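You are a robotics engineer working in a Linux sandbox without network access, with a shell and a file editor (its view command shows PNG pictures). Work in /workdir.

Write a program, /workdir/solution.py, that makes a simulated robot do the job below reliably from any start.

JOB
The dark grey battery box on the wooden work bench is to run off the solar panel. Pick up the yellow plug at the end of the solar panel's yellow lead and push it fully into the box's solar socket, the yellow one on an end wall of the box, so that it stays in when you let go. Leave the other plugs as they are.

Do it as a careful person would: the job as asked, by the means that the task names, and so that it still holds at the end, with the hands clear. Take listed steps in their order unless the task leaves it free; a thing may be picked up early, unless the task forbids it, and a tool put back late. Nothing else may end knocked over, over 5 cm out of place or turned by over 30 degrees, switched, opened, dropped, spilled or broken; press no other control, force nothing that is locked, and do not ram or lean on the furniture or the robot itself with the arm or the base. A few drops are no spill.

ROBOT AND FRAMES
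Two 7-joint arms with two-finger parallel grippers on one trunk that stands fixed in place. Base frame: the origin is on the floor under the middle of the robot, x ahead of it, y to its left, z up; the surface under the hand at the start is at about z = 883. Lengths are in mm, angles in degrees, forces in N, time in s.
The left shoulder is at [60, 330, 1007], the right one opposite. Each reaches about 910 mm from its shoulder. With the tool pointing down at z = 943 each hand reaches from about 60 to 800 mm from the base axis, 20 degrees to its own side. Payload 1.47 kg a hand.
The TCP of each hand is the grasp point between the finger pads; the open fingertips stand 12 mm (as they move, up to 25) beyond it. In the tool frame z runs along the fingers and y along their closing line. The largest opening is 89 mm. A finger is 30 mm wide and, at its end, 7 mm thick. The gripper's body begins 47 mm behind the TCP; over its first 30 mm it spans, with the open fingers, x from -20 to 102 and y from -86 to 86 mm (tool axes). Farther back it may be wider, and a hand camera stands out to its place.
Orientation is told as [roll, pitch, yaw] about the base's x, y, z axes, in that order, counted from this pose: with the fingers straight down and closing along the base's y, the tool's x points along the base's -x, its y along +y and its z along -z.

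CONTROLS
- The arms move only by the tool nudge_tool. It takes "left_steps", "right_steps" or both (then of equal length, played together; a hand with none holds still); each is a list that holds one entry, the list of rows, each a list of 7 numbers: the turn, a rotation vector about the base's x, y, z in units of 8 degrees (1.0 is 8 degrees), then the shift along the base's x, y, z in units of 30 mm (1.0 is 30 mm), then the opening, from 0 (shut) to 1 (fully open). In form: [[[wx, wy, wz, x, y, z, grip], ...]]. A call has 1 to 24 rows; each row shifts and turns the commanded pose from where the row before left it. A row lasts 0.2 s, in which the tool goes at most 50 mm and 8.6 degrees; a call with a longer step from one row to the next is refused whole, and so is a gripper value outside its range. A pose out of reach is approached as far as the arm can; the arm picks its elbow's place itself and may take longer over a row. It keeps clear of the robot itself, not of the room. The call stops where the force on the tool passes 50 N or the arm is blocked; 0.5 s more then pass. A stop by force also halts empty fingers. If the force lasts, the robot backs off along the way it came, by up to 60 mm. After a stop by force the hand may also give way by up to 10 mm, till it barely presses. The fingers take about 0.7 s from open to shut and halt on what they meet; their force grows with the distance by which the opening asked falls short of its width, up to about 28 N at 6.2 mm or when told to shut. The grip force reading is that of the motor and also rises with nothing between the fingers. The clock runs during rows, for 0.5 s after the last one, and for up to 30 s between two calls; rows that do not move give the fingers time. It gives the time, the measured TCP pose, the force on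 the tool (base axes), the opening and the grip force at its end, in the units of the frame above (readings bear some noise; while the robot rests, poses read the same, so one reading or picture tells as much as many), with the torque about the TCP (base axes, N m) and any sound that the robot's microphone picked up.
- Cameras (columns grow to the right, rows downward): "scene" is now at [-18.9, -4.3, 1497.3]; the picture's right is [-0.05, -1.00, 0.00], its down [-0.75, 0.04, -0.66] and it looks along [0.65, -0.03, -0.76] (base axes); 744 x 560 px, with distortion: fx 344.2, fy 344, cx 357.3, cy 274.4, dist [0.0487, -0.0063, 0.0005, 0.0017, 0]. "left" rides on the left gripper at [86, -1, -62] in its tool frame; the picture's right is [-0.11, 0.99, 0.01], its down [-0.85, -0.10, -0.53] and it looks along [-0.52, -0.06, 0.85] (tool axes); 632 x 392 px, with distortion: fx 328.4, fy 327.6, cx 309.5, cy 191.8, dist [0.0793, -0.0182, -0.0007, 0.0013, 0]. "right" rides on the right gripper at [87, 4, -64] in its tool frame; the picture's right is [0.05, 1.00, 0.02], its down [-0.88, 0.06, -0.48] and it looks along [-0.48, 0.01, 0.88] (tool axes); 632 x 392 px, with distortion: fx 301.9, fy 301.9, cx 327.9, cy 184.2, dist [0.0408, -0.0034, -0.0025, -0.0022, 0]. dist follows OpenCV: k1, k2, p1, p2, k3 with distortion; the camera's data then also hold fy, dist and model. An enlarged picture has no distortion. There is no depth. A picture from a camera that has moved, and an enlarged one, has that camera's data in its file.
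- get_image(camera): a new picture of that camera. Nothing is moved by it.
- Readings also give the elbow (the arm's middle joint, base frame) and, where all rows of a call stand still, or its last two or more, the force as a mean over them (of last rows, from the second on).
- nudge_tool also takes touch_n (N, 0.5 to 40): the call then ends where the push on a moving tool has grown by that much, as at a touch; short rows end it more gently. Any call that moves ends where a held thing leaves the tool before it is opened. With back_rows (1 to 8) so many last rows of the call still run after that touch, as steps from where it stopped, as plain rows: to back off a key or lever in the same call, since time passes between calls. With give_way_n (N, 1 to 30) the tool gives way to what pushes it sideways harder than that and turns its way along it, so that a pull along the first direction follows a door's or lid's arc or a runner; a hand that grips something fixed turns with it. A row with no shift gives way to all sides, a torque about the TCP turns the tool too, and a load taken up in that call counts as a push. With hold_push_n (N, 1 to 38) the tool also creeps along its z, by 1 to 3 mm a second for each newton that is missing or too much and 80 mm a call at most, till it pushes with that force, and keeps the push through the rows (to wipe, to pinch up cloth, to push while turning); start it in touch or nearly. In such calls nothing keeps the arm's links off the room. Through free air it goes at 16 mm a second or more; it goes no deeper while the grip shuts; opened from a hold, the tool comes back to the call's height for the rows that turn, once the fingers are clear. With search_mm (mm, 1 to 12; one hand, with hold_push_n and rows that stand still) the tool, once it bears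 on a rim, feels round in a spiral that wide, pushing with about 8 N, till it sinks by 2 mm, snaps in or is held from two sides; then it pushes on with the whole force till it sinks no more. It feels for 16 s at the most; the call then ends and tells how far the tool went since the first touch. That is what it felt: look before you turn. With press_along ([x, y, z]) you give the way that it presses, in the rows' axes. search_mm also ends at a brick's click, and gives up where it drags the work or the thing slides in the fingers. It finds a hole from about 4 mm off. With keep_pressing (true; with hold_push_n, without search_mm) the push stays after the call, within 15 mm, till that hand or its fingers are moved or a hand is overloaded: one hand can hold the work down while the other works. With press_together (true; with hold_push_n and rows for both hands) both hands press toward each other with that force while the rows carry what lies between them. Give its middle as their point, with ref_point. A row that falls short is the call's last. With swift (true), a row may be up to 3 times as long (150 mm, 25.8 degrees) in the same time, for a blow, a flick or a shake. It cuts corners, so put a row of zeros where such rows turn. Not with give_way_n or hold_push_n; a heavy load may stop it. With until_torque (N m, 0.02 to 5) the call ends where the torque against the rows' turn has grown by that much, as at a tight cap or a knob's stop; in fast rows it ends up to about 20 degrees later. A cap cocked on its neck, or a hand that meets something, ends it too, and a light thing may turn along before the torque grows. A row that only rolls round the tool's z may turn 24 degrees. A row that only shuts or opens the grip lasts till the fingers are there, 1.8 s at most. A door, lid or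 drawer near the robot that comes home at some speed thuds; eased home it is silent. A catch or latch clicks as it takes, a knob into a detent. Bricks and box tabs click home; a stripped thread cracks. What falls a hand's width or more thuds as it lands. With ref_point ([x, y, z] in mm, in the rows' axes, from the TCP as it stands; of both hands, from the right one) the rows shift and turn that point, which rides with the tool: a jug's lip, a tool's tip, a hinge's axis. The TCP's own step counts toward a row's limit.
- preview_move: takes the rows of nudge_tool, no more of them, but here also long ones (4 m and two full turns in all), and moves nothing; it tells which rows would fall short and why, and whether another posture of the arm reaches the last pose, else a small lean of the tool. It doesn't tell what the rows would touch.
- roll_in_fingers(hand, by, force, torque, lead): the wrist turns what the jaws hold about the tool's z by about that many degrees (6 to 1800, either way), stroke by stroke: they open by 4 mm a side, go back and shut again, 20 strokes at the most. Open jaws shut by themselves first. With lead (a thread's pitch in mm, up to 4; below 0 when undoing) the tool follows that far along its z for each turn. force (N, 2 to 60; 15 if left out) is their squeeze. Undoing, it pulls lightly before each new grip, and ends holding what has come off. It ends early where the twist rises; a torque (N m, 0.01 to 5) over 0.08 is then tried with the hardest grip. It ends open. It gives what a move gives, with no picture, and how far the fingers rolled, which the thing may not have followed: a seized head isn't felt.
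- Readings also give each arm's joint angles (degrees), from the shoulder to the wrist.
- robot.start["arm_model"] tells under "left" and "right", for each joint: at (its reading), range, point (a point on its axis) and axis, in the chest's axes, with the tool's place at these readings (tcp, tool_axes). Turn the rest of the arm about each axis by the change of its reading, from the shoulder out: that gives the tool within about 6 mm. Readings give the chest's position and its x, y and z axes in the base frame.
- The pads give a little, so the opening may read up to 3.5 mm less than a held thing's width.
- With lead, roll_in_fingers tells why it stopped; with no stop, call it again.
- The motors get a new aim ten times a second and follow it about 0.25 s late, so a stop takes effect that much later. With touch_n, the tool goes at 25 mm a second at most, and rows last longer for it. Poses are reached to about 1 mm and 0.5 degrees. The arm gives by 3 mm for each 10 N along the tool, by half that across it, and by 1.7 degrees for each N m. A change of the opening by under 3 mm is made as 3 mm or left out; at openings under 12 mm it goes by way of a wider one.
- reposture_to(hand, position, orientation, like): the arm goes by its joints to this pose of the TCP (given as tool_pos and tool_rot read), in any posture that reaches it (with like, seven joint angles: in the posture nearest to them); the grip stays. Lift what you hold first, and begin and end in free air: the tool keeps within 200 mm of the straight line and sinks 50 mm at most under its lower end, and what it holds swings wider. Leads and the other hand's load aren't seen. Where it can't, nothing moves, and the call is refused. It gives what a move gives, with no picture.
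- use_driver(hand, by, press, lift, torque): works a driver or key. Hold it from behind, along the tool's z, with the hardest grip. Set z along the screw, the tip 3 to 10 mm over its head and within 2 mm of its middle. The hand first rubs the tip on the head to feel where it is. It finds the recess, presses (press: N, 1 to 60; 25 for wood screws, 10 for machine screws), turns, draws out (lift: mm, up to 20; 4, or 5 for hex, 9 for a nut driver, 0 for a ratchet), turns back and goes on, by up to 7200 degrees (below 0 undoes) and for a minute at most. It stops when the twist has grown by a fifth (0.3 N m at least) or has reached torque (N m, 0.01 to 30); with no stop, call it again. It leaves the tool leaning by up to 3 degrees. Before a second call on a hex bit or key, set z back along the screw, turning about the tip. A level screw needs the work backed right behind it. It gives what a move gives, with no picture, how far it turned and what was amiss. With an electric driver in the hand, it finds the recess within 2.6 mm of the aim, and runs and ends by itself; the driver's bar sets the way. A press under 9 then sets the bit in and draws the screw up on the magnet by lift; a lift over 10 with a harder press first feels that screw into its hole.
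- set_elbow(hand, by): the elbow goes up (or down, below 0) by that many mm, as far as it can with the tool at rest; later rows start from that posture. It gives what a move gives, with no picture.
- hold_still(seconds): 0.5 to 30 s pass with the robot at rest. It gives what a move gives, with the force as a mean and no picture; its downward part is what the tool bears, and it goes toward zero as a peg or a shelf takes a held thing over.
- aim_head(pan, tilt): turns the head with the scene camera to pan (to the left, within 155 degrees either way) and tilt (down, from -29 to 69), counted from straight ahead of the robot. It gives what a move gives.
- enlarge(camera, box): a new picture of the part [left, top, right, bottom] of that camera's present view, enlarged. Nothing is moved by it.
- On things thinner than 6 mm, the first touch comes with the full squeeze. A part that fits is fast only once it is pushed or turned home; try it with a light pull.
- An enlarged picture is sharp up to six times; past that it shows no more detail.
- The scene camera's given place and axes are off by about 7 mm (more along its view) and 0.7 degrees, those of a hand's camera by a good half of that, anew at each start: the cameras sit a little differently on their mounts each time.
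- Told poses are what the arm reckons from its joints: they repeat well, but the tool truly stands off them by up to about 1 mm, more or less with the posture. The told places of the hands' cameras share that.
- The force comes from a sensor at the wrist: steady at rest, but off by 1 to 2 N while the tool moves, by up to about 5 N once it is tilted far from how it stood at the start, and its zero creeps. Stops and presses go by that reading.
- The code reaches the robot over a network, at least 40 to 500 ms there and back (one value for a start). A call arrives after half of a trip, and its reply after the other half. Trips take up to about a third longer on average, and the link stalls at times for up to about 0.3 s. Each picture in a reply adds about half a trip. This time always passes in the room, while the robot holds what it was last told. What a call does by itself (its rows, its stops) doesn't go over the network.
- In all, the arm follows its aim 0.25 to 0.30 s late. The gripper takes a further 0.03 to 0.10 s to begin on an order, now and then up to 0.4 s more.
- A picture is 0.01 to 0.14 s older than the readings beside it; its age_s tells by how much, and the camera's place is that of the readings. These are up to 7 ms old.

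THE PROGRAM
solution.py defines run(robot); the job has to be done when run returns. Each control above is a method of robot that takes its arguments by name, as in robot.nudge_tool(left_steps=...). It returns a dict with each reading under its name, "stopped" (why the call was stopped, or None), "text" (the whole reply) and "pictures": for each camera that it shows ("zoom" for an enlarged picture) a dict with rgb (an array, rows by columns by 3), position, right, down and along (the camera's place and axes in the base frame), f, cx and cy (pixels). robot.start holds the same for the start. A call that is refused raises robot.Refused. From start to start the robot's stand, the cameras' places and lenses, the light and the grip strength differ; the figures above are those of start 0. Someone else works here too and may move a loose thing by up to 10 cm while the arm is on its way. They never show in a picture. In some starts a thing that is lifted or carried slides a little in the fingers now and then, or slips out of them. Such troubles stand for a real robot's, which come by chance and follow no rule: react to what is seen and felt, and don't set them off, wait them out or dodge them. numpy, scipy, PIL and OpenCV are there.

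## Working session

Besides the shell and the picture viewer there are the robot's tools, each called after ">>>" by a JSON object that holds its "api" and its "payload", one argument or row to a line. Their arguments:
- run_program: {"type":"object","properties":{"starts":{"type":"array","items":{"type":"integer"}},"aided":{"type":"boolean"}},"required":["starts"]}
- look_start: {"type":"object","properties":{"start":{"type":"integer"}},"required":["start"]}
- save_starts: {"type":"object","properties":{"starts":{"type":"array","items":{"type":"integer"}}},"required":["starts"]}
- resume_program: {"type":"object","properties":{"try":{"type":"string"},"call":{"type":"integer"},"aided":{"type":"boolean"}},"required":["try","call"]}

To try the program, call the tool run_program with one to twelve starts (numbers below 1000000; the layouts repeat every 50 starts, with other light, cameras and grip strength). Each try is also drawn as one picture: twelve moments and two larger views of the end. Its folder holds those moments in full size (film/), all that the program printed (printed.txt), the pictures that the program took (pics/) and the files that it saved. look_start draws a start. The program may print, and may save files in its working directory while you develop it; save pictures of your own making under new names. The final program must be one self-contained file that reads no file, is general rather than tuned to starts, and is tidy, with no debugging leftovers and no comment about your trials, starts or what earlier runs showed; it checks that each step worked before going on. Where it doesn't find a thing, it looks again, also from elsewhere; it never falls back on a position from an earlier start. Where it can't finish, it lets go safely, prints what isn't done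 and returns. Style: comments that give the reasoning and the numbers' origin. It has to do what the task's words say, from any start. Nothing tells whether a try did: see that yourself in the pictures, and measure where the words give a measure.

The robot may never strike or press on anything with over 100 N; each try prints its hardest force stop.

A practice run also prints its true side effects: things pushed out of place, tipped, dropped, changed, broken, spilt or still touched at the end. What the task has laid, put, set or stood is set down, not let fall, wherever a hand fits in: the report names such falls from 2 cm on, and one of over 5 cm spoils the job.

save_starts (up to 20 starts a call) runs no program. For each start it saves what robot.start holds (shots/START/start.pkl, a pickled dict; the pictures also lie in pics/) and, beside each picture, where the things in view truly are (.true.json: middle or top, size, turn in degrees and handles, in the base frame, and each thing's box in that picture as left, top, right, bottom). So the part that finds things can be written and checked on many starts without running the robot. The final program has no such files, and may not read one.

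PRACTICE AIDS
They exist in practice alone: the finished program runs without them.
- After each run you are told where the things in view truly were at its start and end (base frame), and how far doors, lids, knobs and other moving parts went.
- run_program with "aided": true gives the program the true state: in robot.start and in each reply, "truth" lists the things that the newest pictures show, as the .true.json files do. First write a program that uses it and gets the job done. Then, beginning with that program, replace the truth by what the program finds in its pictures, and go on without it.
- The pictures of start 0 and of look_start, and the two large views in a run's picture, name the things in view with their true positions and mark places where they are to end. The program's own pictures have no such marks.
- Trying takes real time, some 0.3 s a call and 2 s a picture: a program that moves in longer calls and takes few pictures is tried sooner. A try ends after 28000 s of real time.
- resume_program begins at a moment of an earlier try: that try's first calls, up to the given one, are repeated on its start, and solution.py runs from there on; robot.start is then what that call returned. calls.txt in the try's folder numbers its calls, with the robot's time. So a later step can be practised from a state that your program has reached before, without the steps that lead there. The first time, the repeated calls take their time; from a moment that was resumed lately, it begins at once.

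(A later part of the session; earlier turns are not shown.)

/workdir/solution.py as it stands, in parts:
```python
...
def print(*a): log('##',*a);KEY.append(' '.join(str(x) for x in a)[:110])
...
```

>>> {"api": "run_program", "payload": {
  "starts": [72,11,75,76,77,78,79,105,106,107,108,109],
  "aided": true
}}

```text
start 72: the program ran to its end; ended at 112 s after 73 calls; force stops 0; side effects: none; picture: runs/034_start72/film.png
truly, at the start (base frame, mm): solar panel plug middle [542.0, 105.0, 880.0], turned -43.0 degrees; battery box solar socket middle [757.0, -102.0, 942.0], turned -5.0 degrees; modem plug middle [470.0, -155.0, 880.0], turned -60.0 degrees; battery box switch middle [640.0, -258.0, 977.0], turned to -13.0 degrees (shut -13.0, open 13.0); red charger plug middle [545.0, -123.0, 880.0], turned 129.0 degrees; solar panel lead middle [597.0, 159.0, 877.0]; fan plug middle [565.0, -253.0, 881.0], turned -136.0 degrees; work light plug middle [552.0, -74.0, 880.0], turned -145.0 degrees; battery box lid middle [708.0, -235.0, 1032.0], turned to -0.0 degrees (shut 0.0, open 112.0); modem lead middle [457.0, -420.0, 877.0]; battery box handle middle [730.0, -236.0, 1045.0], turned to -0.0 degrees (shut 0.0, open 90.0); fan lead middle [618.0, -326.0, 877.0]; water glass middle [611.0, 421.0, 924.0], turned -79.0 degrees; battery box latch middle [696.0, -378.0, 995.0], turned to -0.0 degrees (shut 0.0, open 80.0); battery box middle [706.0, -238.0, 947.0], turned -95.0 degrees; work light lead middle [659.0, 21.0, 877.0]
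truly, at the end (base frame, mm): solar panel plug middle [758.0, -83.0, 942.0], turned 180.0 degrees; battery box solar socket middle [757.0, -102.0, 942.0], turned -5.0 degrees; work light lead middle [659.0, 21.0, 877.0]; work light plug middle [552.0, -74.0, 880.0], turned -145.0 degrees; solar panel lead middle [686.0, 92.0, 888.0]; red charger plug middle [545.0, -123.0, 880.0], turned 129.0 degrees; modem plug middle [470.0, -155.0, 880.0], turned -60.0 degrees; red charger lead middle [766.0, -90.0, 877.0]; battery box middle [706.0, -238.0, 947.0], turned -95.0 degrees; battery box switch middle [640.0, -258.0, 977.0], turned to -13.0 degrees (shut -13.0, open 13.0); battery box lid middle [708.0, -235.0, 1032.0], turned to -0.0 degrees (shut 0.0, open 112.0); fan plug middle [565.0, -253.0, 881.0], turned -136.0 degrees; battery box handle middle [731.0, -235.0, 1045.0], turned to -0.0 degrees (shut 0.0, open 90.0); work light middle [900.0, 1.0, 964.0], turned -95.0 degrees; battery box latch middle [696.0, -378.0, 995.0], turned to -0.0 degrees (shut 0.0, open 80.0); modem lead middle [457.0, -420.0, 877.0]
truly, parts that move: battery box switch turns from -13 (shut) to 13 (open) degrees: -13 at the start, -13 to -13 on the way, -13 at the end; battery box lid turns from 0 (shut) to 112 (open) degrees: -0 at the start, -0 to -0 on the way, -0 at the end; battery box handle turns from 0 (shut) to 90 (open) degrees: -0 at the start, -0 to -0 on the way, -0 at the end; battery box latch turns from 0 (shut) to 80 (open) degrees: -0 at the start, -0 to -0 on the way, -0 at the end; work light switch turns from -13 (shut) to 13 (open) degrees: -13 at the start, -13 to -13 on the way, -13 at the end; test lamp switch turns from -13 (shut) to 13 (open) degrees: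 -13 at the start, -13 to -13 on the way, -13 at the end
gap -0.2
gap -0.1
Done: the yellow plug is home in the solar socket.

start 11: the program ran to its end; ended at 108 s after 73 calls; force stops 0; side effects: none; picture: runs/034_start11/film.png
truly, at the start (base frame, mm): solar panel plug middle [570.0, 96.0, 880.0], turned -60.0 degrees; battery box solar socket middle [770.0, -109.0, 943.0], turned 3.0 degrees; solar panel lead middle [561.0, 125.0, 877.0]; modem plug middle [529.0, -191.0, 881.0], turned 60.0 degrees; work light plug middle [504.0, -73.0, 880.0], turned -174.0 degrees; battery box switch middle [676.0, -279.0, 978.0], turned to -13.0 degrees (shut -13.0, open 13.0); work light lead middle [652.0, 6.0, 877.0]; water glass middle [558.0, 389.0, 925.0], turned -35.0 degrees; fan plug middle [580.0, -337.0, 880.0], turned -177.0 degrees; battery box lid middle [740.0, -247.0, 1032.0], turned to -0.0 degrees (shut 0.0, open 112.0); red charger plug middle [652.0, -101.0, 880.0], turned -156.0 degrees; battery box handle middle [762.0, -244.0, 1045.0], turned to -0.0 degrees (shut 0.0, open 90.0)
truly, at the end (base frame, mm): solar panel plug middle [769.0, -89.0, 943.0], turned -164.0 degrees; battery box solar socket middle [770.0, -109.0, 943.0], turned 3.0 degrees; work light lead middle [652.0, 6.0, 877.0]; work light plug middle [504.0, -73.0, 880.0], turned -174.0 degrees; solar panel lead middle [665.0, 71.0, 888.0]; red charger plug middle [652.0, -101.0, 880.0], turned -156.0 degrees; modem plug middle [529.0, -191.0, 881.0], turned 60.0 degrees; red charger lead middle [796.0, -55.0, 878.0]; battery box middle [738.0, -250.0, 948.0], turned -87.0 degrees; battery box switch middle [676.0, -279.0, 978.0], turned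 to -13.0 degrees (shut -13.0, open 13.0); battery box lid middle [740.0, -246.0, 1032.0], turned to -0.0 degrees (shut 0.0, open 112.0); battery box handle middle [762.0, -244.0, 1045.0], turned to -0.0 degrees (shut 0.0, open 90.0); work light middle [897.0, 13.0, 964.0], turned -87.0 degrees; solar panel middle [783.0, 268.0, 884.0], turned -87.0 degrees; fan plug middle [580.0, -337.0, 880.0], turned -177.0 degrees; test lamp switch middle [919.0, 84.0, 1119.0], turned to -13.0 degrees (shut -13.0, open 13.0)
truly, parts that move: battery box switch turns from -13 (shut) to 13 (open) degrees: -13 at the start, -13 to -13 on the way, -13 at the end; battery box lid turns from 0 (shut) to 112 (open) degrees: -0 at the start, -0 to -0 on the way, -0 at the end; battery box handle turns from 0 (shut) to 90 (open) degrees: -0 at the start, -0 to -0 on the way, -0 at the end; test lamp switch turns from -13 (shut) to 13 (open) degrees: -13 at the start, -13 to -13 on the way, -13 at the end; work light switch turns from -13 (shut) to 13 (open) degrees: -13 at the start, -13 to -13 on the way, -13 at the end
gap -0.1
gap -0.1
Done: the yellow plug is home in the solar socket.

start 75: the program ran to its end; ended at 215 s after 139 calls; force stops 0; side effects: none; picture: runs/034_start75/film.png
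truly, at the start (base frame, mm): solar panel plug middle [566.0, 117.0, 891.0], turned -119.0 degrees; battery box solar socket middle [766.0, -41.0, 953.0], turned 4.0 degrees; modem plug middle [511.0, -153.0, 891.0], turned 4.0 degrees; work light plug middle [545.0, -6.0, 891.0], turned -134.0 degrees
truly, at the end (base frame, mm): solar panel plug middle [764.0, -21.0, 953.0], turned -2.0 degrees; battery box solar socket middle [766.0, -40.0, 953.0], turned 4.0 degrees; work light plug middle [545.0, -6.0, 891.0], turned -134.0 degrees; work light lead middle [647.0, 78.0, 888.0]; solar panel lead middle [665.0, 142.0, 898.0]; red charger plug middle [641.0, -77.0, 891.0], turned -161.0 degrees; modem plug middle [511.0, -153.0, 891.0], turned 4.0 degrees; red charger lead middle [779.0, -19.0, 888.0]; battery box middle [737.0, -183.0, 958.0], turned -86.0 degrees; battery box switch middle [675.0, -213.0, 988.0], turned to -13.0 degrees (shut -13.0, open 13.0); battery box lid middle [739.0, -179.0, 1043.0], turned to -0.0 degrees (shut 0.0, open 112.0); battery box handle middle [761.0, -176.0, 1056.0], turned to -0.0 degrees (shut 0.0, open 90.0); work light switch middle [876.0, 83.0, 913.0], turned to -13.0 degrees (shut -13.0, open 13.0); work light middle [891.0, 84.0, 975.0], turned -86.0 degrees; fan plug middle [558.0, -289.0, 891.0], turned 170.0 degrees; solar panel middle [770.0, 336.0, 894.0], turned -86.0 degrees
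truly, parts that move: battery box switch turns from -13 (shut) to 13 (open) degrees: -13 at the start, -13 to -13 on the way, -13 at the end; battery box lid turns from 0 (shut) to 112 (open) degrees: -0 at the start, -0 to -0 on the way, -0 at the end; battery box handle turns from 0 (shut) to 90 (open) degrees: -0 at the start, -0 to -0 on the way, -0 at the end; work light switch turns from -13 (shut) to 13 (open) degrees: -13 at the start, -13 to -13 on the way, -13 at the end; test lamp switch turns from -13 (shut) to 13 (open) degrees: -13 at the start, -13 to -13 on the way, -13 at the end
Laying the plug where it can be picked up.
Laying the plug where it can be picked up.
gap -0.1
gap -0.1
Done: the yellow plug is home in the solar socket.

start 76: the program ran to its end; ended at 109 s after 71 calls; force stops 0; side effects: none; picture: runs/034_start76/film.png
truly, at the start (base frame, mm): solar panel plug middle [487.0, 20.0, 877.0], turned -70.0 degrees; battery box solar socket middle [732.0, -151.0, 939.0], turned 2.0 degrees; modem plug middle [431.0, -284.0, 877.0], turned 15.0 degrees; work light plug middle [478.0, -119.0, 877.0], turned 144.0 degrees; solar panel lead middle [540.0, 101.0, 874.0]; red charger plug middle [558.0, -190.0, 877.0], turned -122.0 degrees; battery box switch middle [635.0, -319.0, 974.0], turned to -13.0 degrees (shut -13.0, open 13.0); water glass middle [530.0, 347.0, 921.0], turned -81.0 degrees; battery box lid middle [700.0, -288.0, 1029.0], turned to -0.0 degrees (shut 0.0, open 112.0); work light lead middle [625.0, -12.0, 874.0]; battery box handle middle [722.0, -286.0, 1042.0], turned to -0.0 degrees (shut 0.0, open 90.0); fan plug middle [551.0, -402.0, 877.0], turned -162.0 degrees; battery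 box middle [698.0, -291.0, 944.0], turned -88.0 degrees
truly, at the end (base frame, mm): solar panel plug middle [732.0, -131.0, 939.0], turned -125.0 degrees; battery box solar socket middle [732.0, -151.0, 939.0], turned 2.0 degrees; work light lead middle [624.0, -12.0, 874.0]; work light plug middle [478.0, -119.0, 877.0], turned 144.0 degrees; solar panel lead middle [631.0, 38.0, 885.0]; red charger plug middle [558.0, -190.0, 877.0], turned -122.0 degrees; red charger lead middle [705.0, -136.0, 874.0]; battery box middle [698.0, -291.0, 944.0], turned -88.0 degrees; modem plug middle [431.0, -284.0, 877.0], turned 15.0 degrees; battery box switch middle [635.0, -319.0, 974.0], turned to -13.0 degrees (shut -13.0, open 13.0); battery box lid middle [700.0, -288.0, 1029.0], turned to -0.0 degrees (shut 0.0, open 112.0); battery box handle middle [722.0, -286.0, 1042.0], turned to -0.0 degrees (shut 0.0, open 90.0); work light switch middle [848.0, -32.0, 899.0], turned to -13.0 degrees (shut -13.0, open 13.0); work light middle [863.0, -32.0, 961.0], turned -88.0 degrees; solar panel middle [753.0, 225.0, 880.0], turned -88.0 degrees; fan plug middle [551.0, -402.0, 877.0], turned -162.0 degrees
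truly, parts that move: battery box switch turns from -13 (shut) to 13 (open) degrees: -13 at the start, -13 to -13 on the way, -13 at the end; battery box lid turns from 0 (shut) to 112 (open) degrees: -0 at the start, -0 to -0 on the way, -0 at the end; battery box handle turns from 0 (shut) to 90 (open) degrees: -0 at the start, -0 to -0 on the way, -0 at the end; test lamp switch turns from -13 (shut) to 13 (open) degrees: -13 at the start, -13 to -13 on the way, -13 at the end; work light switch turns from -13 (shut) to 13 (open) degrees: -13 at the start, -13 to -13 on the way, -13 at the end
gap -0.0
gap -0.1
Done: the yellow plug is home in the solar socket.

start 77: the program ran to its end; ended at 105 s after 67 calls; force stops 0; side effects: none; picture: runs/034_start77/film.png
truly, at the start (base frame, mm): solar panel plug middle [526.0, 29.0, 888.0], turned -69.0 degrees; battery box solar socket middle [781.0, -176.0, 950.0], turned -1.0 degrees; modem plug middle [516.0, -263.0, 888.0], turned -1.0 degrees; work light plug middle [548.0, -158.0, 888.0], turned 160.0 degrees; red charger plug middle [604.0, -157.0, 888.0], turned 175.0 degrees; battery box switch middle [674.0, -339.0, 985.0], turned to -13.0 degrees (shut -13.0, open 13.0)
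truly, at the end (base frame, mm): solar panel plug middle [781.0, -156.0, 950.0], turned -174.0 degrees; battery box solar socket middle [781.0, -176.0, 950.0], turned -1.0 degrees; work light lead middle [678.0, -52.0, 885.0]; solar panel lead middle [688.0, 1.0, 895.0]; red charger plug middle [604.0, -157.0, 888.0], turned 175.0 degrees; work light plug middle [548.0, -158.0, 888.0], turned 160.0 degrees; red charger lead middle [786.0, -134.0, 885.0]; modem plug middle [516.0, -263.0, 888.0], turned -1.0 degrees; battery box middle [739.0, -315.0, 955.0], turned -91.0 degrees; battery box switch middle [674.0, -339.0, 985.0], turned to -13.0 degrees (shut -13.0, open 13.0); battery box lid middle [741.0, -311.0, 1040.0], turned to -0.0 degrees (shut 0.0, open 112.0); battery box handle middle [763.0, -311.0, 1053.0], turned to -0.0 degrees (shut 0.0, open 90.0); work light switch middle [902.0, -64.0, 910.0], turned to -13.0 degrees (shut -13.0, open 13.0); work light middle [917.0, -64.0, 972.0], turned -91.0 degrees; fan plug middle [570.0, -381.0, 888.0], turned 155.0 degrees; solar panel middle [822.0, 198.0, 891.0], turned -91.0 degrees
truly, parts that move: battery box switch turns from -13 (shut) to 13 (open) degrees: -13 at the start, -13 to -13 on the way, -13 at the end; battery box lid turns from 0 (shut) to 112 (open) degrees: -0 at the start, -0 to -0 on the way, -0 at the end; work light switch turns from -13 (shut) to 13 (open) degrees: -13 at the start, -13 to -13 on the way, -13 at the end; test lamp switch turns from -13 (shut) to 13 (open) degrees: -13 at the start, -13 to -13 on the way, -13 at the end; battery box handle turns from 0 (shut) to 90 (open) degrees: -0 at the start, -0 to -0 on the way, -0 at the end
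gap -0.2
gap -0.2
Done: the yellow plug is home in the solar socket.

start 78: the program ran to its end; ended at 124 s after 79 calls; force stops 0; side effects: none; picture: runs/034_start78/film.png
truly, at the start (base frame, mm): solar panel plug middle [528.0, 68.0, 886.0], turned -79.0 degrees; battery box solar socket middle [815.0, -94.0, 948.0], turned 6.0 degrees; modem plug middle [534.0, -183.0, 886.0], turned -32.0 degrees; work light plug middle [579.0, -71.0, 886.0], turned 163.0 degrees; fan plug middle [622.0, -306.0, 886.0], turned -167.0 degrees; solar panel lead middle [607.0, 148.0, 883.0]
truly, at the end (base frame, mm): solar panel plug middle [813.0, -75.0, 948.0], turned -167.0 degrees; battery box solar socket middle [815.0, -94.0, 948.0], turned 6.0 degrees; work light plug middle [579.0, -71.0, 886.0], turned 163.0 degrees; red charger plug middle [646.0, -84.0, 886.0], turned -142.0 degrees; work light lead middle [709.0, 20.0, 883.0]; solar panel lead middle [710.0, 87.0, 893.0]; red charger lead middle [794.0, -52.0, 883.0]; modem plug middle [534.0, -183.0, 886.0], turned -32.0 degrees; battery box middle [791.0, -237.0, 953.0], turned -84.0 degrees; battery box switch middle [730.0, -269.0, 983.0], turned to -13.0 degrees (shut -13.0, open 13.0); battery box lid middle [792.0, -233.0, 1038.0], turned to -0.0 degrees (shut 0.0, open 112.0); battery box handle middle [814.0, -230.0, 1051.0], turned to -0.0 degrees (shut 0.0, open 90.0); work light switch middle [922.0, 32.0, 908.0], turned to -13.0 degrees (shut -13.0, open 13.0); work light middle [937.0, 34.0, 970.0], turned -84.0 degrees; fan plug middle [622.0, -306.0, 886.0], turned -167.0 degrees; solar panel middle [810.0, 282.0, 889.0], turned -84.0 degrees
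truly, parts that move: battery box switch turns from -13 (shut) to 13 (open) degrees: -13 at the start, -13 to -13 on the way, -13 at the end; test lamp switch turns from -13 (shut) to 13 (open) degrees: -13 at the start, -13 to -13 on the way, -13 at the end; work light switch turns from -13 (shut) to 13 (open) degrees: -13 at the start, -13 to -13 on the way, -13 at the end; battery box lid turns from 0 (shut) to 112 (open) degrees: -0 at the start, -0 to -0 on the way, -0 at the end; battery box handle turns from 0 (shut) to 90 (open) degrees: -0 at the start, -0 to -0 on the way, -0 at the end; battery box latch turns from 0 (shut) to 80 (open) degrees: -0 at the start, -0 to -0 on the way, -0 at the end
gap -0.0
gap -0.1
Done: the yellow plug is home in the solar socket.

start 79: the program ran to its end; ended at 123 s after 77 calls; force stops 0; side effects: none; picture: runs/034_start79/film.png
truly, at the start (base frame, mm): solar panel plug middle [534.0, 117.0, 881.0], turned -80.0 degrees; battery box solar socket middle [736.0, -106.0, 943.0], turned 0.0 degrees; work light plug middle [500.0, -108.0, 881.0], turned -129.0 degrees; modem plug middle [499.0, -232.0, 881.0], turned -48.0 degrees; battery box switch middle [634.0, -271.0, 978.0], turned to -13.0 degrees (shut -13.0, open 13.0); red charger plug middle [568.0, -92.0, 881.0], turned -130.0 degrees; battery box lid middle [700.0, -242.0, 1033.0], turned to -0.0 degrees (shut 0.0, open 112.0); battery box handle middle [722.0, -241.0, 1046.0], turned to -0.0 degrees (shut 0.0, open 90.0); fan plug middle [534.0, -370.0, 881.0], turned 145.0 degrees; battery box middle [698.0, -245.0, 948.0], turned -90.0 degrees; work light lead middle [626.0, -19.0, 879.0]
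truly, at the end (base frame, mm): solar panel plug middle [736.0, -86.0, 943.0], turned -58.0 degrees; battery box solar socket middle [737.0, -106.0, 943.0], turned 0.0 degrees; work light lead middle [626.0, -19.0, 879.0]; solar panel lead middle [641.0, 66.0, 887.0]; red charger plug middle [568.0, -92.0, 881.0], turned -130.0 degrees; work light plug middle [500.0, -108.0, 881.0], turned -129.0 degrees; red charger lead middle [717.0, -70.0, 878.0]; battery box middle [698.0, -245.0, 948.0], turned -90.0 degrees; modem plug middle [499.0, -232.0, 881.0], turned -48.0 degrees; battery box switch middle [634.0, -271.0, 978.0], turned to -13.0 degrees (shut -13.0, open 13.0); battery box lid middle [700.0, -242.0, 1033.0], turned to -0.0 degrees (shut 0.0, open 112.0); battery box handle middle [722.0, -241.0, 1046.0], turned to -0.0 degrees (shut 0.0, open 90.0); work light switch middle [855.0, 10.0, 903.0], turned to -13.0 degrees (shut -13.0, open 13.0); work light middle [870.0, 10.0, 965.0], turned -90.0 degrees; fan plug middle [534.0, -370.0, 881.0], turned 145.0 degrees; solar panel middle [768.0, 269.0, 884.0], turned -90.0 degrees
truly, parts that move: battery box switch turns from -13 (shut) to 13 (open) degrees: -13 at the start, -13 to -13 on the way, -13 at the end; battery box lid turns from 0 (shut) to 112 (open) degrees: -0 at the start, -0 to -0 on the way, -0 at the end; battery box handle turns from 0 (shut) to 90 (open) degrees: -0 at the start, -0 to -0 on the way, -0 at the end; work light switch turns from -13 (shut) to 13 (open) degrees: -13 at the start, -13 to -13 on the way, -13 at the end; test lamp switch turns from -13 (shut) to 13 (open) degrees: -13 at the start, -13 to -13 on the way, -13 at the end
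gap -0.1
gap -0.1
Done: the yellow plug is home in the solar socket.

start 105: the program ran to its end; ended at 124 s after 77 calls; force stops 0; side effects: none; picture: runs/034_start105/film.png
truly, at the start (base frame, mm): solar panel plug middle [499.0, 32.0, 880.0], turned -52.0 degrees; battery box solar socket middle [715.0, -187.0, 943.0], turned -2.0 degrees; work light plug middle [442.0, -177.0, 880.0], turned 158.0 degrees; modem plug middle [451.0, -272.0, 880.0], turned -2.0 degrees; solar panel lead middle [515.0, 80.0, 877.0]; battery box switch middle [608.0, -349.0, 978.0], turned to -13.0 degrees (shut -13.0, open 13.0); red charger plug middle [539.0, -163.0, 880.0], turned -153.0 degrees; battery box lid middle [675.0, -322.0, 1032.0], turned to -0.0 degrees (shut 0.0, open 112.0); water glass middle [555.0, 332.0, 925.0], turned -73.0 degrees; fan plug middle [487.0, -402.0, 880.0], turned 151.0 degrees; battery box handle middle [697.0, -321.0, 1045.0], turned to -0.0 degrees (shut 0.0, open 90.0); test lamp head middle [758.0, 187.0, 1341.0], turned to -0.0 degrees (shut 0.0, open 75.0); battery box middle [673.0, -325.0, 948.0], turned -92.0 degrees; work light lead middle [609.0, -83.0, 877.0]
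truly, at the end (base frame, mm): solar panel plug middle [716.0, -169.0, 943.0], turned -174.0 degrees; battery box solar socket middle [715.0, -189.0, 943.0], turned -1.0 degrees; work light lead middle [609.0, -83.0, 877.0]; red charger plug middle [539.0, -163.0, 880.0], turned -153.0 degrees; solar panel lead middle [621.0, 5.0, 888.0]; work light plug middle [442.0, -177.0, 880.0], turned 158.0 degrees; red charger lead middle [700.0, -141.0, 878.0]; modem plug middle [451.0, -272.0, 880.0], turned -2.0 degrees; battery box middle [673.0, -328.0, 948.0], turned -91.0 degrees; battery box switch middle [608.0, -351.0, 978.0], turned to -13.0 degrees (shut -13.0, open 13.0); battery box lid middle [675.0, -324.0, 1032.0], turned to -0.0 degrees (shut 0.0, open 112.0); battery box handle middle [697.0, -324.0, 1045.0], turned to -0.0 degrees (shut 0.0, open 90.0); work light switch middle [838.0, -75.0, 903.0], turned to -13.0 degrees (shut -13.0, open 13.0); work light middle [853.0, -75.0, 964.0], turned -92.0 degrees; fan plug middle [487.0, -402.0, 880.0], turned 151.0 degrees; solar panel middle [759.0, 187.0, 884.0], turned -92.0 degrees
truly, parts that move: battery box switch turns from -13 (shut) to 13 (open) degrees: -13 at the start, -13 to -13 on the way, -13 at the end; battery box lid turns from 0 (shut) to 112 (open) degrees: -0 at the start, -0 to -0 on the way, -0 at the end; battery box handle turns from 0 (shut) to 90 (open) degrees: -0 at the start, -0 to -0 on the way, -0 at the end; test lamp head turns from 0 (shut) to 75 (open) degrees: -0 at the start, -0 to -0 on the way, -0 at the end; test lamp switch turns from -13 (shut) to 13 (open) degrees: -13 at the start, -13 to -13 on the way, -13 at the end; work light switch turns from -13 (shut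) to 13 (open) degrees: -13 at the start, -13 to -13 on the way, -13 at the end
gap -0.1
gap -0.1
Done: the yellow plug is home in the solar socket.

start 106: the program ran to its end; ended at 108 s after 75 calls; force stops 0; side effects: none; picture: runs/034_start106/film.png
truly, at the start (base frame, mm): solar panel plug middle [578.0, 45.0, 876.0], turned -54.0 degrees; battery box solar socket middle [760.0, -142.0, 938.0], turned -1.0 degrees; work light plug middle [494.0, -76.0, 876.0], turned 155.0 degrees; modem plug middle [512.0, -202.0, 877.0], turned -5.0 degrees; red charger plug middle [529.0, -144.0, 876.0], turned -178.0 degrees; solar panel lead middle [592.0, 113.0, 873.0]; battery box switch middle [656.0, -306.0, 974.0], turned to -13.0 degrees (shut -13.0, open 13.0); water glass middle [590.0, 371.0, 921.0], turned -60.0 degrees; battery box lid middle [722.0, -277.0, 1028.0], turned to -0.0 degrees (shut 0.0, open 112.0); battery box handle middle [744.0, -276.0, 1041.0], turned to -0.0 degrees (shut 0.0, open 90.0)
truly, at the end (base frame, mm): solar panel plug middle [760.0, -122.0, 938.0], turned -167.0 degrees; battery box solar socket middle [760.0, -141.0, 938.0], turned -1.0 degrees; work light lead middle [663.0, -30.0, 873.0]; work light plug middle [494.0, -76.0, 876.0], turned 155.0 degrees; solar panel lead middle [672.0, 52.0, 884.0]; red charger plug middle [529.0, -144.0, 876.0], turned -178.0 degrees; red charger lead middle [732.0, -119.0, 873.0]; modem plug middle [512.0, -202.0, 877.0], turned -5.0 degrees; battery box middle [720.0, -281.0, 943.0], turned -91.0 degrees; battery box switch middle [656.0, -305.0, 974.0], turned to -13.0 degrees (shut -13.0, open 13.0); battery box lid middle [722.0, -277.0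, 1028.0], turned to -0.0 degrees (shut 0.0, open 112.0); battery box handle middle [744.0, -276.0, 1041.0], turned to -0.0 degrees (shut 0.0, open 90.0); work light switch middle [880.0, -28.0, 898.0], turned to -13.0 degrees (shut -13.0, open 13.0); work light middle [895.0, -28.0, 960.0], turned -91.0 degrees; solar panel middle [797.0, 233.0, 879.0], turned -91.0 degrees; fan plug middle [604.0, -378.0, 876.0], turned -131.0 degrees
truly, parts that move: battery box switch turns from -13 (shut) to 13 (open) degrees: -13 at the start, -13 to -13 on the way, -13 at the end; battery box lid turns from 0 (shut) to 112 (open) degrees: -0 at the start, -0 to -0 on the way, -0 at the end; battery box handle turns from 0 (shut) to 90 (open) degrees: -0 at the start, -0 to -0 on the way, -0 at the end; work light switch turns from -13 (shut) to 13 (open) degrees: -13 at the start, -13 to -13 on the way, -13 at the end; test lamp switch turns from -13 (shut) to 13 (open) degrees: -13 at the start, -13 to -13 on the way, -13 at the end
gap -0.0
gap -0.0
Done: the yellow plug is home in the solar socket.

start 107: the program ran to its end; ended at 116 s after 73 calls; force stops 0; side effects: none; picture: runs/034_start107/film.png
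truly, at the start (base frame, mm): solar panel plug middle [506.0, 79.0, 881.0], turned -32.0 degrees; battery box solar socket middle [738.0, -72.0, 944.0], turned 4.0 degrees; solar panel lead middle [553.0, 140.0, 878.0]; modem plug middle [460.0, -185.0, 881.0], turned -4.0 degrees; work light plug middle [496.0, -60.0, 881.0], turned -150.0 degrees; red charger plug middle [541.0, -76.0, 881.0], turned 164.0 degrees; battery box switch middle [648.0, -244.0, 979.0], turned to -13.0 degrees (shut -13.0, open 13.0); battery box lid middle [712.0, -211.0, 1033.0], turned to -0.0 degrees (shut 0.0, open 112.0); battery box handle middle [734.0, -208.0, 1046.0], turned to -0.0 degrees (shut 0.0, open 90.0); work light lead middle [619.0, 34.0, 878.0]; water glass middle [552.0, 418.0, 926.0], turned -93.0 degrees; battery box middle [710.0, -214.0, 949.0], turned -86.0 degrees
truly, at the end (base frame, mm): solar panel plug middle [736.0, -52.0, 944.0], turned -164.0 degrees; battery box solar socket middle [738.0, -72.0, 944.0], turned 4.0 degrees; work light lead middle [619.0, 34.0, 878.0]; work light plug middle [496.0, -60.0, 881.0], turned -150.0 degrees; red charger plug middle [541.0, -76.0, 881.0], turned 164.0 degrees; solar panel lead middle [641.0, 102.0, 890.0]; red charger lead middle [729.0, -23.0, 879.0]; modem plug middle [460.0, -185.0, 881.0], turned -4.0 degrees; battery box middle [710.0, -214.0, 949.0], turned -86.0 degrees; battery box switch middle [648.0, -244.0, 979.0], turned to -13.0 degrees (shut -13.0, open 13.0); battery box lid middle [712.0, -210.0, 1033.0], turned to -0.0 degrees (shut 0.0, open 112.0); battery box handle middle [734.0, -208.0, 1046.0], turned to -0.0 degrees (shut 0.0, open 90.0); work light switch middle [848.0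, 51.0, 904.0], turned to -13.0 degrees (shut -13.0, open 13.0); work light middle [863.0, 53.0, 965.0], turned -86.0 degrees; solar panel middle [743.0, 304.0, 885.0], turned -86.0 degrees; battery box latch middle [722.0, -353.0, 997.0], turned to -0.0 degrees (shut 0.0, open 80.0)
truly, parts that move: battery box switch turns from -13 (shut) to 13 (open) degrees: -13 at the start, -13 to -13 on the way, -13 at the end; battery box lid turns from 0 (shut) to 112 (open) degrees: -0 at the start, -0 to -0 on the way, -0 at the end; battery box handle turns from 0 (shut) to 90 (open) degrees: -0 at the start, -0 to -0 on the way, -0 at the end; battery box latch turns from 0 (shut) to 80 (open) degrees: -0 at the start, -0 to -0 on the way, -0 at the end; work light switch turns from -13 (shut) to 13 (open) degrees: -13 at the start, -13 to -13 on the way, -13 at the end; test lamp switch turns from -13 (shut) to 13 (open) degrees: -13 at the start, -13 to -13 on the way, -13 at the end
gap -0.0
gap -0.0
Done: the yellow plug is home in the solar socket.

start 108: the program ran to its end; ended at 128 s after 70 calls; force stops 0; side effects: none; picture: runs/034_start108/film.png
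truly, at the start (base frame, mm): solar panel plug middle [518.0, 47.0, 887.0], turned -30.0 degrees; battery box solar socket middle [749.0, -122.0, 949.0], turned 2.0 degrees; modem plug middle [510.0, -246.0, 887.0], turned 2.0 degrees; work light plug middle [452.0, -64.0, 887.0], turned 132.0 degrees; red charger plug middle [564.0, -127.0, 887.0], turned -162.0 degrees; battery box switch middle [653.0, -290.0, 984.0], turned to -13.0 degrees (shut -13.0, open 13.0); fan plug middle [523.0, -369.0, 887.0], turned -173.0 degrees; solar panel lead middle [557.0, 87.0, 884.0]; battery box lid middle [717.0, -259.0, 1039.0], turned to -0.0 degrees (shut 0.0, open 112.0); battery box handle middle [739.0, -257.0, 1052.0], turned to -0.0 degrees (shut 0.0, open 90.0); test lamp head middle [767.0, 254.0, 1348.0], turned to -0.0 degrees (shut 0.0, open 75.0); water glass middle [580.0, 379.0, 931.0], turned -93.0 degrees; fan lead middle [633.0, -363.0, 884.0]
truly, at the end (base frame, mm): solar panel plug middle [748.0, -102.0, 949.0], turned -172.0 degrees; battery box solar socket middle [749.0, -121.0, 949.0], turned 2.0 degrees; work light lead middle [638.0, -16.0, 884.0]; solar panel lead middle [653.0, 52.0, 894.0]; work light plug middle [452.0, -64.0, 887.0], turned 132.0 degrees; red charger plug middle [564.0, -127.0, 887.0], turned -162.0 degrees; red charger lead middle [731.0, -93.0, 884.0]; modem plug middle [510.0, -246.0, 887.0], turned 2.0 degrees; battery box middle [716.0, -262.0, 954.0], turned -88.0 degrees; battery box switch middle [653.0, -290.0, 984.0], turned to -13.0 degrees (shut -13.0, open 13.0); battery box lid middle [718.0, -259.0, 1039.0], turned to -0.0 degrees (shut 0.0, open 112.0); battery box handle middle [740.0, -257.0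, 1052.0], turned to -0.0 degrees (shut 0.0, open 90.0); work light switch middle [864.0, -2.0, 909.0], turned to -13.0 degrees (shut -13.0, open 13.0); work light middle [879.0, -2.0, 971.0], turned -88.0 degrees; fan plug middle [523.0, -369.0, 887.0], turned -173.0 degrees; solar panel middle [768.0, 254.0, 890.0], turned -88.0 degrees
truly, parts that move: battery box switch turns from -13 (shut) to 13 (open) degrees: -13 at the start, -13 to -13 on the way, -13 at the end; battery box lid turns from 0 (shut) to 112 (open) degrees: -0 at the start, -0 to -0 on the way, -0 at the end; battery box handle turns from 0 (shut) to 90 (open) degrees: -0 at the start, -0 to -0 on the way, -0 at the end; test lamp head turns from 0 (shut) to 75 (open) degrees: -0 at the start, -0 to -0 on the way, -0 at the end; battery box latch turns from 0 (shut) to 80 (open) degrees: -0 at the start, -0 to -0 on the way, -0 at the end; test lamp switch turns from -13 (shut) to 13 (open) degrees: -13 at the start, -13 to -13 on the way, -13 at the end; work light switch turns from -13 (shut) to 13 (open) degrees: -13 at the start, -13 to -13 on the way, -13 at the end
gap -0.1
gap -0.0
Done: the yellow plug is home in the solar socket.

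start 109: the program ran to its end; ended at 108 s after 76 calls; force stops 0; side effects: none; picture: runs/034_start109/film.png
truly, at the start (base frame, mm): solar panel plug middle [518.0, 91.0, 883.0], turned -23.0 degrees; battery box solar socket middle [775.0, -86.0, 945.0], turned 7.0 degrees; solar panel lead middle [566.0, 135.0, 880.0]; work light plug middle [523.0, -115.0, 883.0], turned 175.0 degrees; water glass middle [556.0, 408.0, 927.0], turned -83.0 degrees
truly, at the end (base frame, mm): solar panel plug middle [772.0, -67.0, 945.0], turned -42.0 degrees; battery box solar socket middle [775.0, -86.0, 945.0], turned 7.0 degrees; work light lead middle [667.0, -14.0, 880.0]; solar panel lead middle [677.0, 89.0, 892.0]; work light plug middle [523.0, -115.0, 883.0], turned 175.0 degrees; red charger plug middle [570.0, -152.0, 883.0], turned 161.0 degrees; modem plug middle [550.0, -190.0, 883.0], turned -50.0 degrees; red charger lead middle [772.0, -68.0, 880.0]; battery box middle [753.0, -229.0, 950.0], turned -83.0 degrees; battery box switch middle [693.0, -262.0, 981.0], turned to -13.0 degrees (shut -13.0, open 13.0); battery box lid middle [755.0, -226.0, 1035.0], turned to -0.0 degrees (shut 0.0, open 112.0); battery box handle middle [776.0, -222.0, 1048.0], turned to -0.0 degrees (shut 0.0, open 90.0); work light switch middle [879.0, 43.0, 905.0], turned to -13.0 degrees (shut -13.0, open 13.0); work light middle [894.0, 45.0, 967.0], turned -83.0 degrees; fan plug middle [585.0, -303.0, 883.0], turned -162.0 degrees; solar panel middle [762.0, 290.0, 886.0], turned -83.0 degrees
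truly, parts that move: battery box switch turns from -13 (shut) to 13 (open) degrees: -13 at the start, -13 to -13 on the way, -13 at the end; battery box lid turns from 0 (shut) to 112 (open) degrees: -0 at the start, -0 to -0 on the way, -0 at the end; test lamp switch turns from -13 (shut) to 13 (open) degrees: -13 at the start, -13 to -13 on the way, -13 at the end; work light switch turns from -13 (shut) to 13 (open) degrees: -13 at the start, -13 to -13 on the way, -13 at the end; battery box handle turns from 0 (shut) to 90 (open) degrees: -0 at the start, -0 to -0 on the way, -0 at the end
gap -0.1
gap -0.0
Done: the yellow plug is home in the solar socket.
```

```bash
cd /workdir && cp main.py solution.py && wc solution.py && (python -m pyflakes solution.py || true) && python -c "import solution; print('ok')" && grep -n -i -E "truth|open\(|pickle|imwrite|\.save|start [0-9]|debug|trial|earlier run" solution.py
```

```text
 1117  6744 52999 solution.py
ok
python3.13: No module named pyflakes
```

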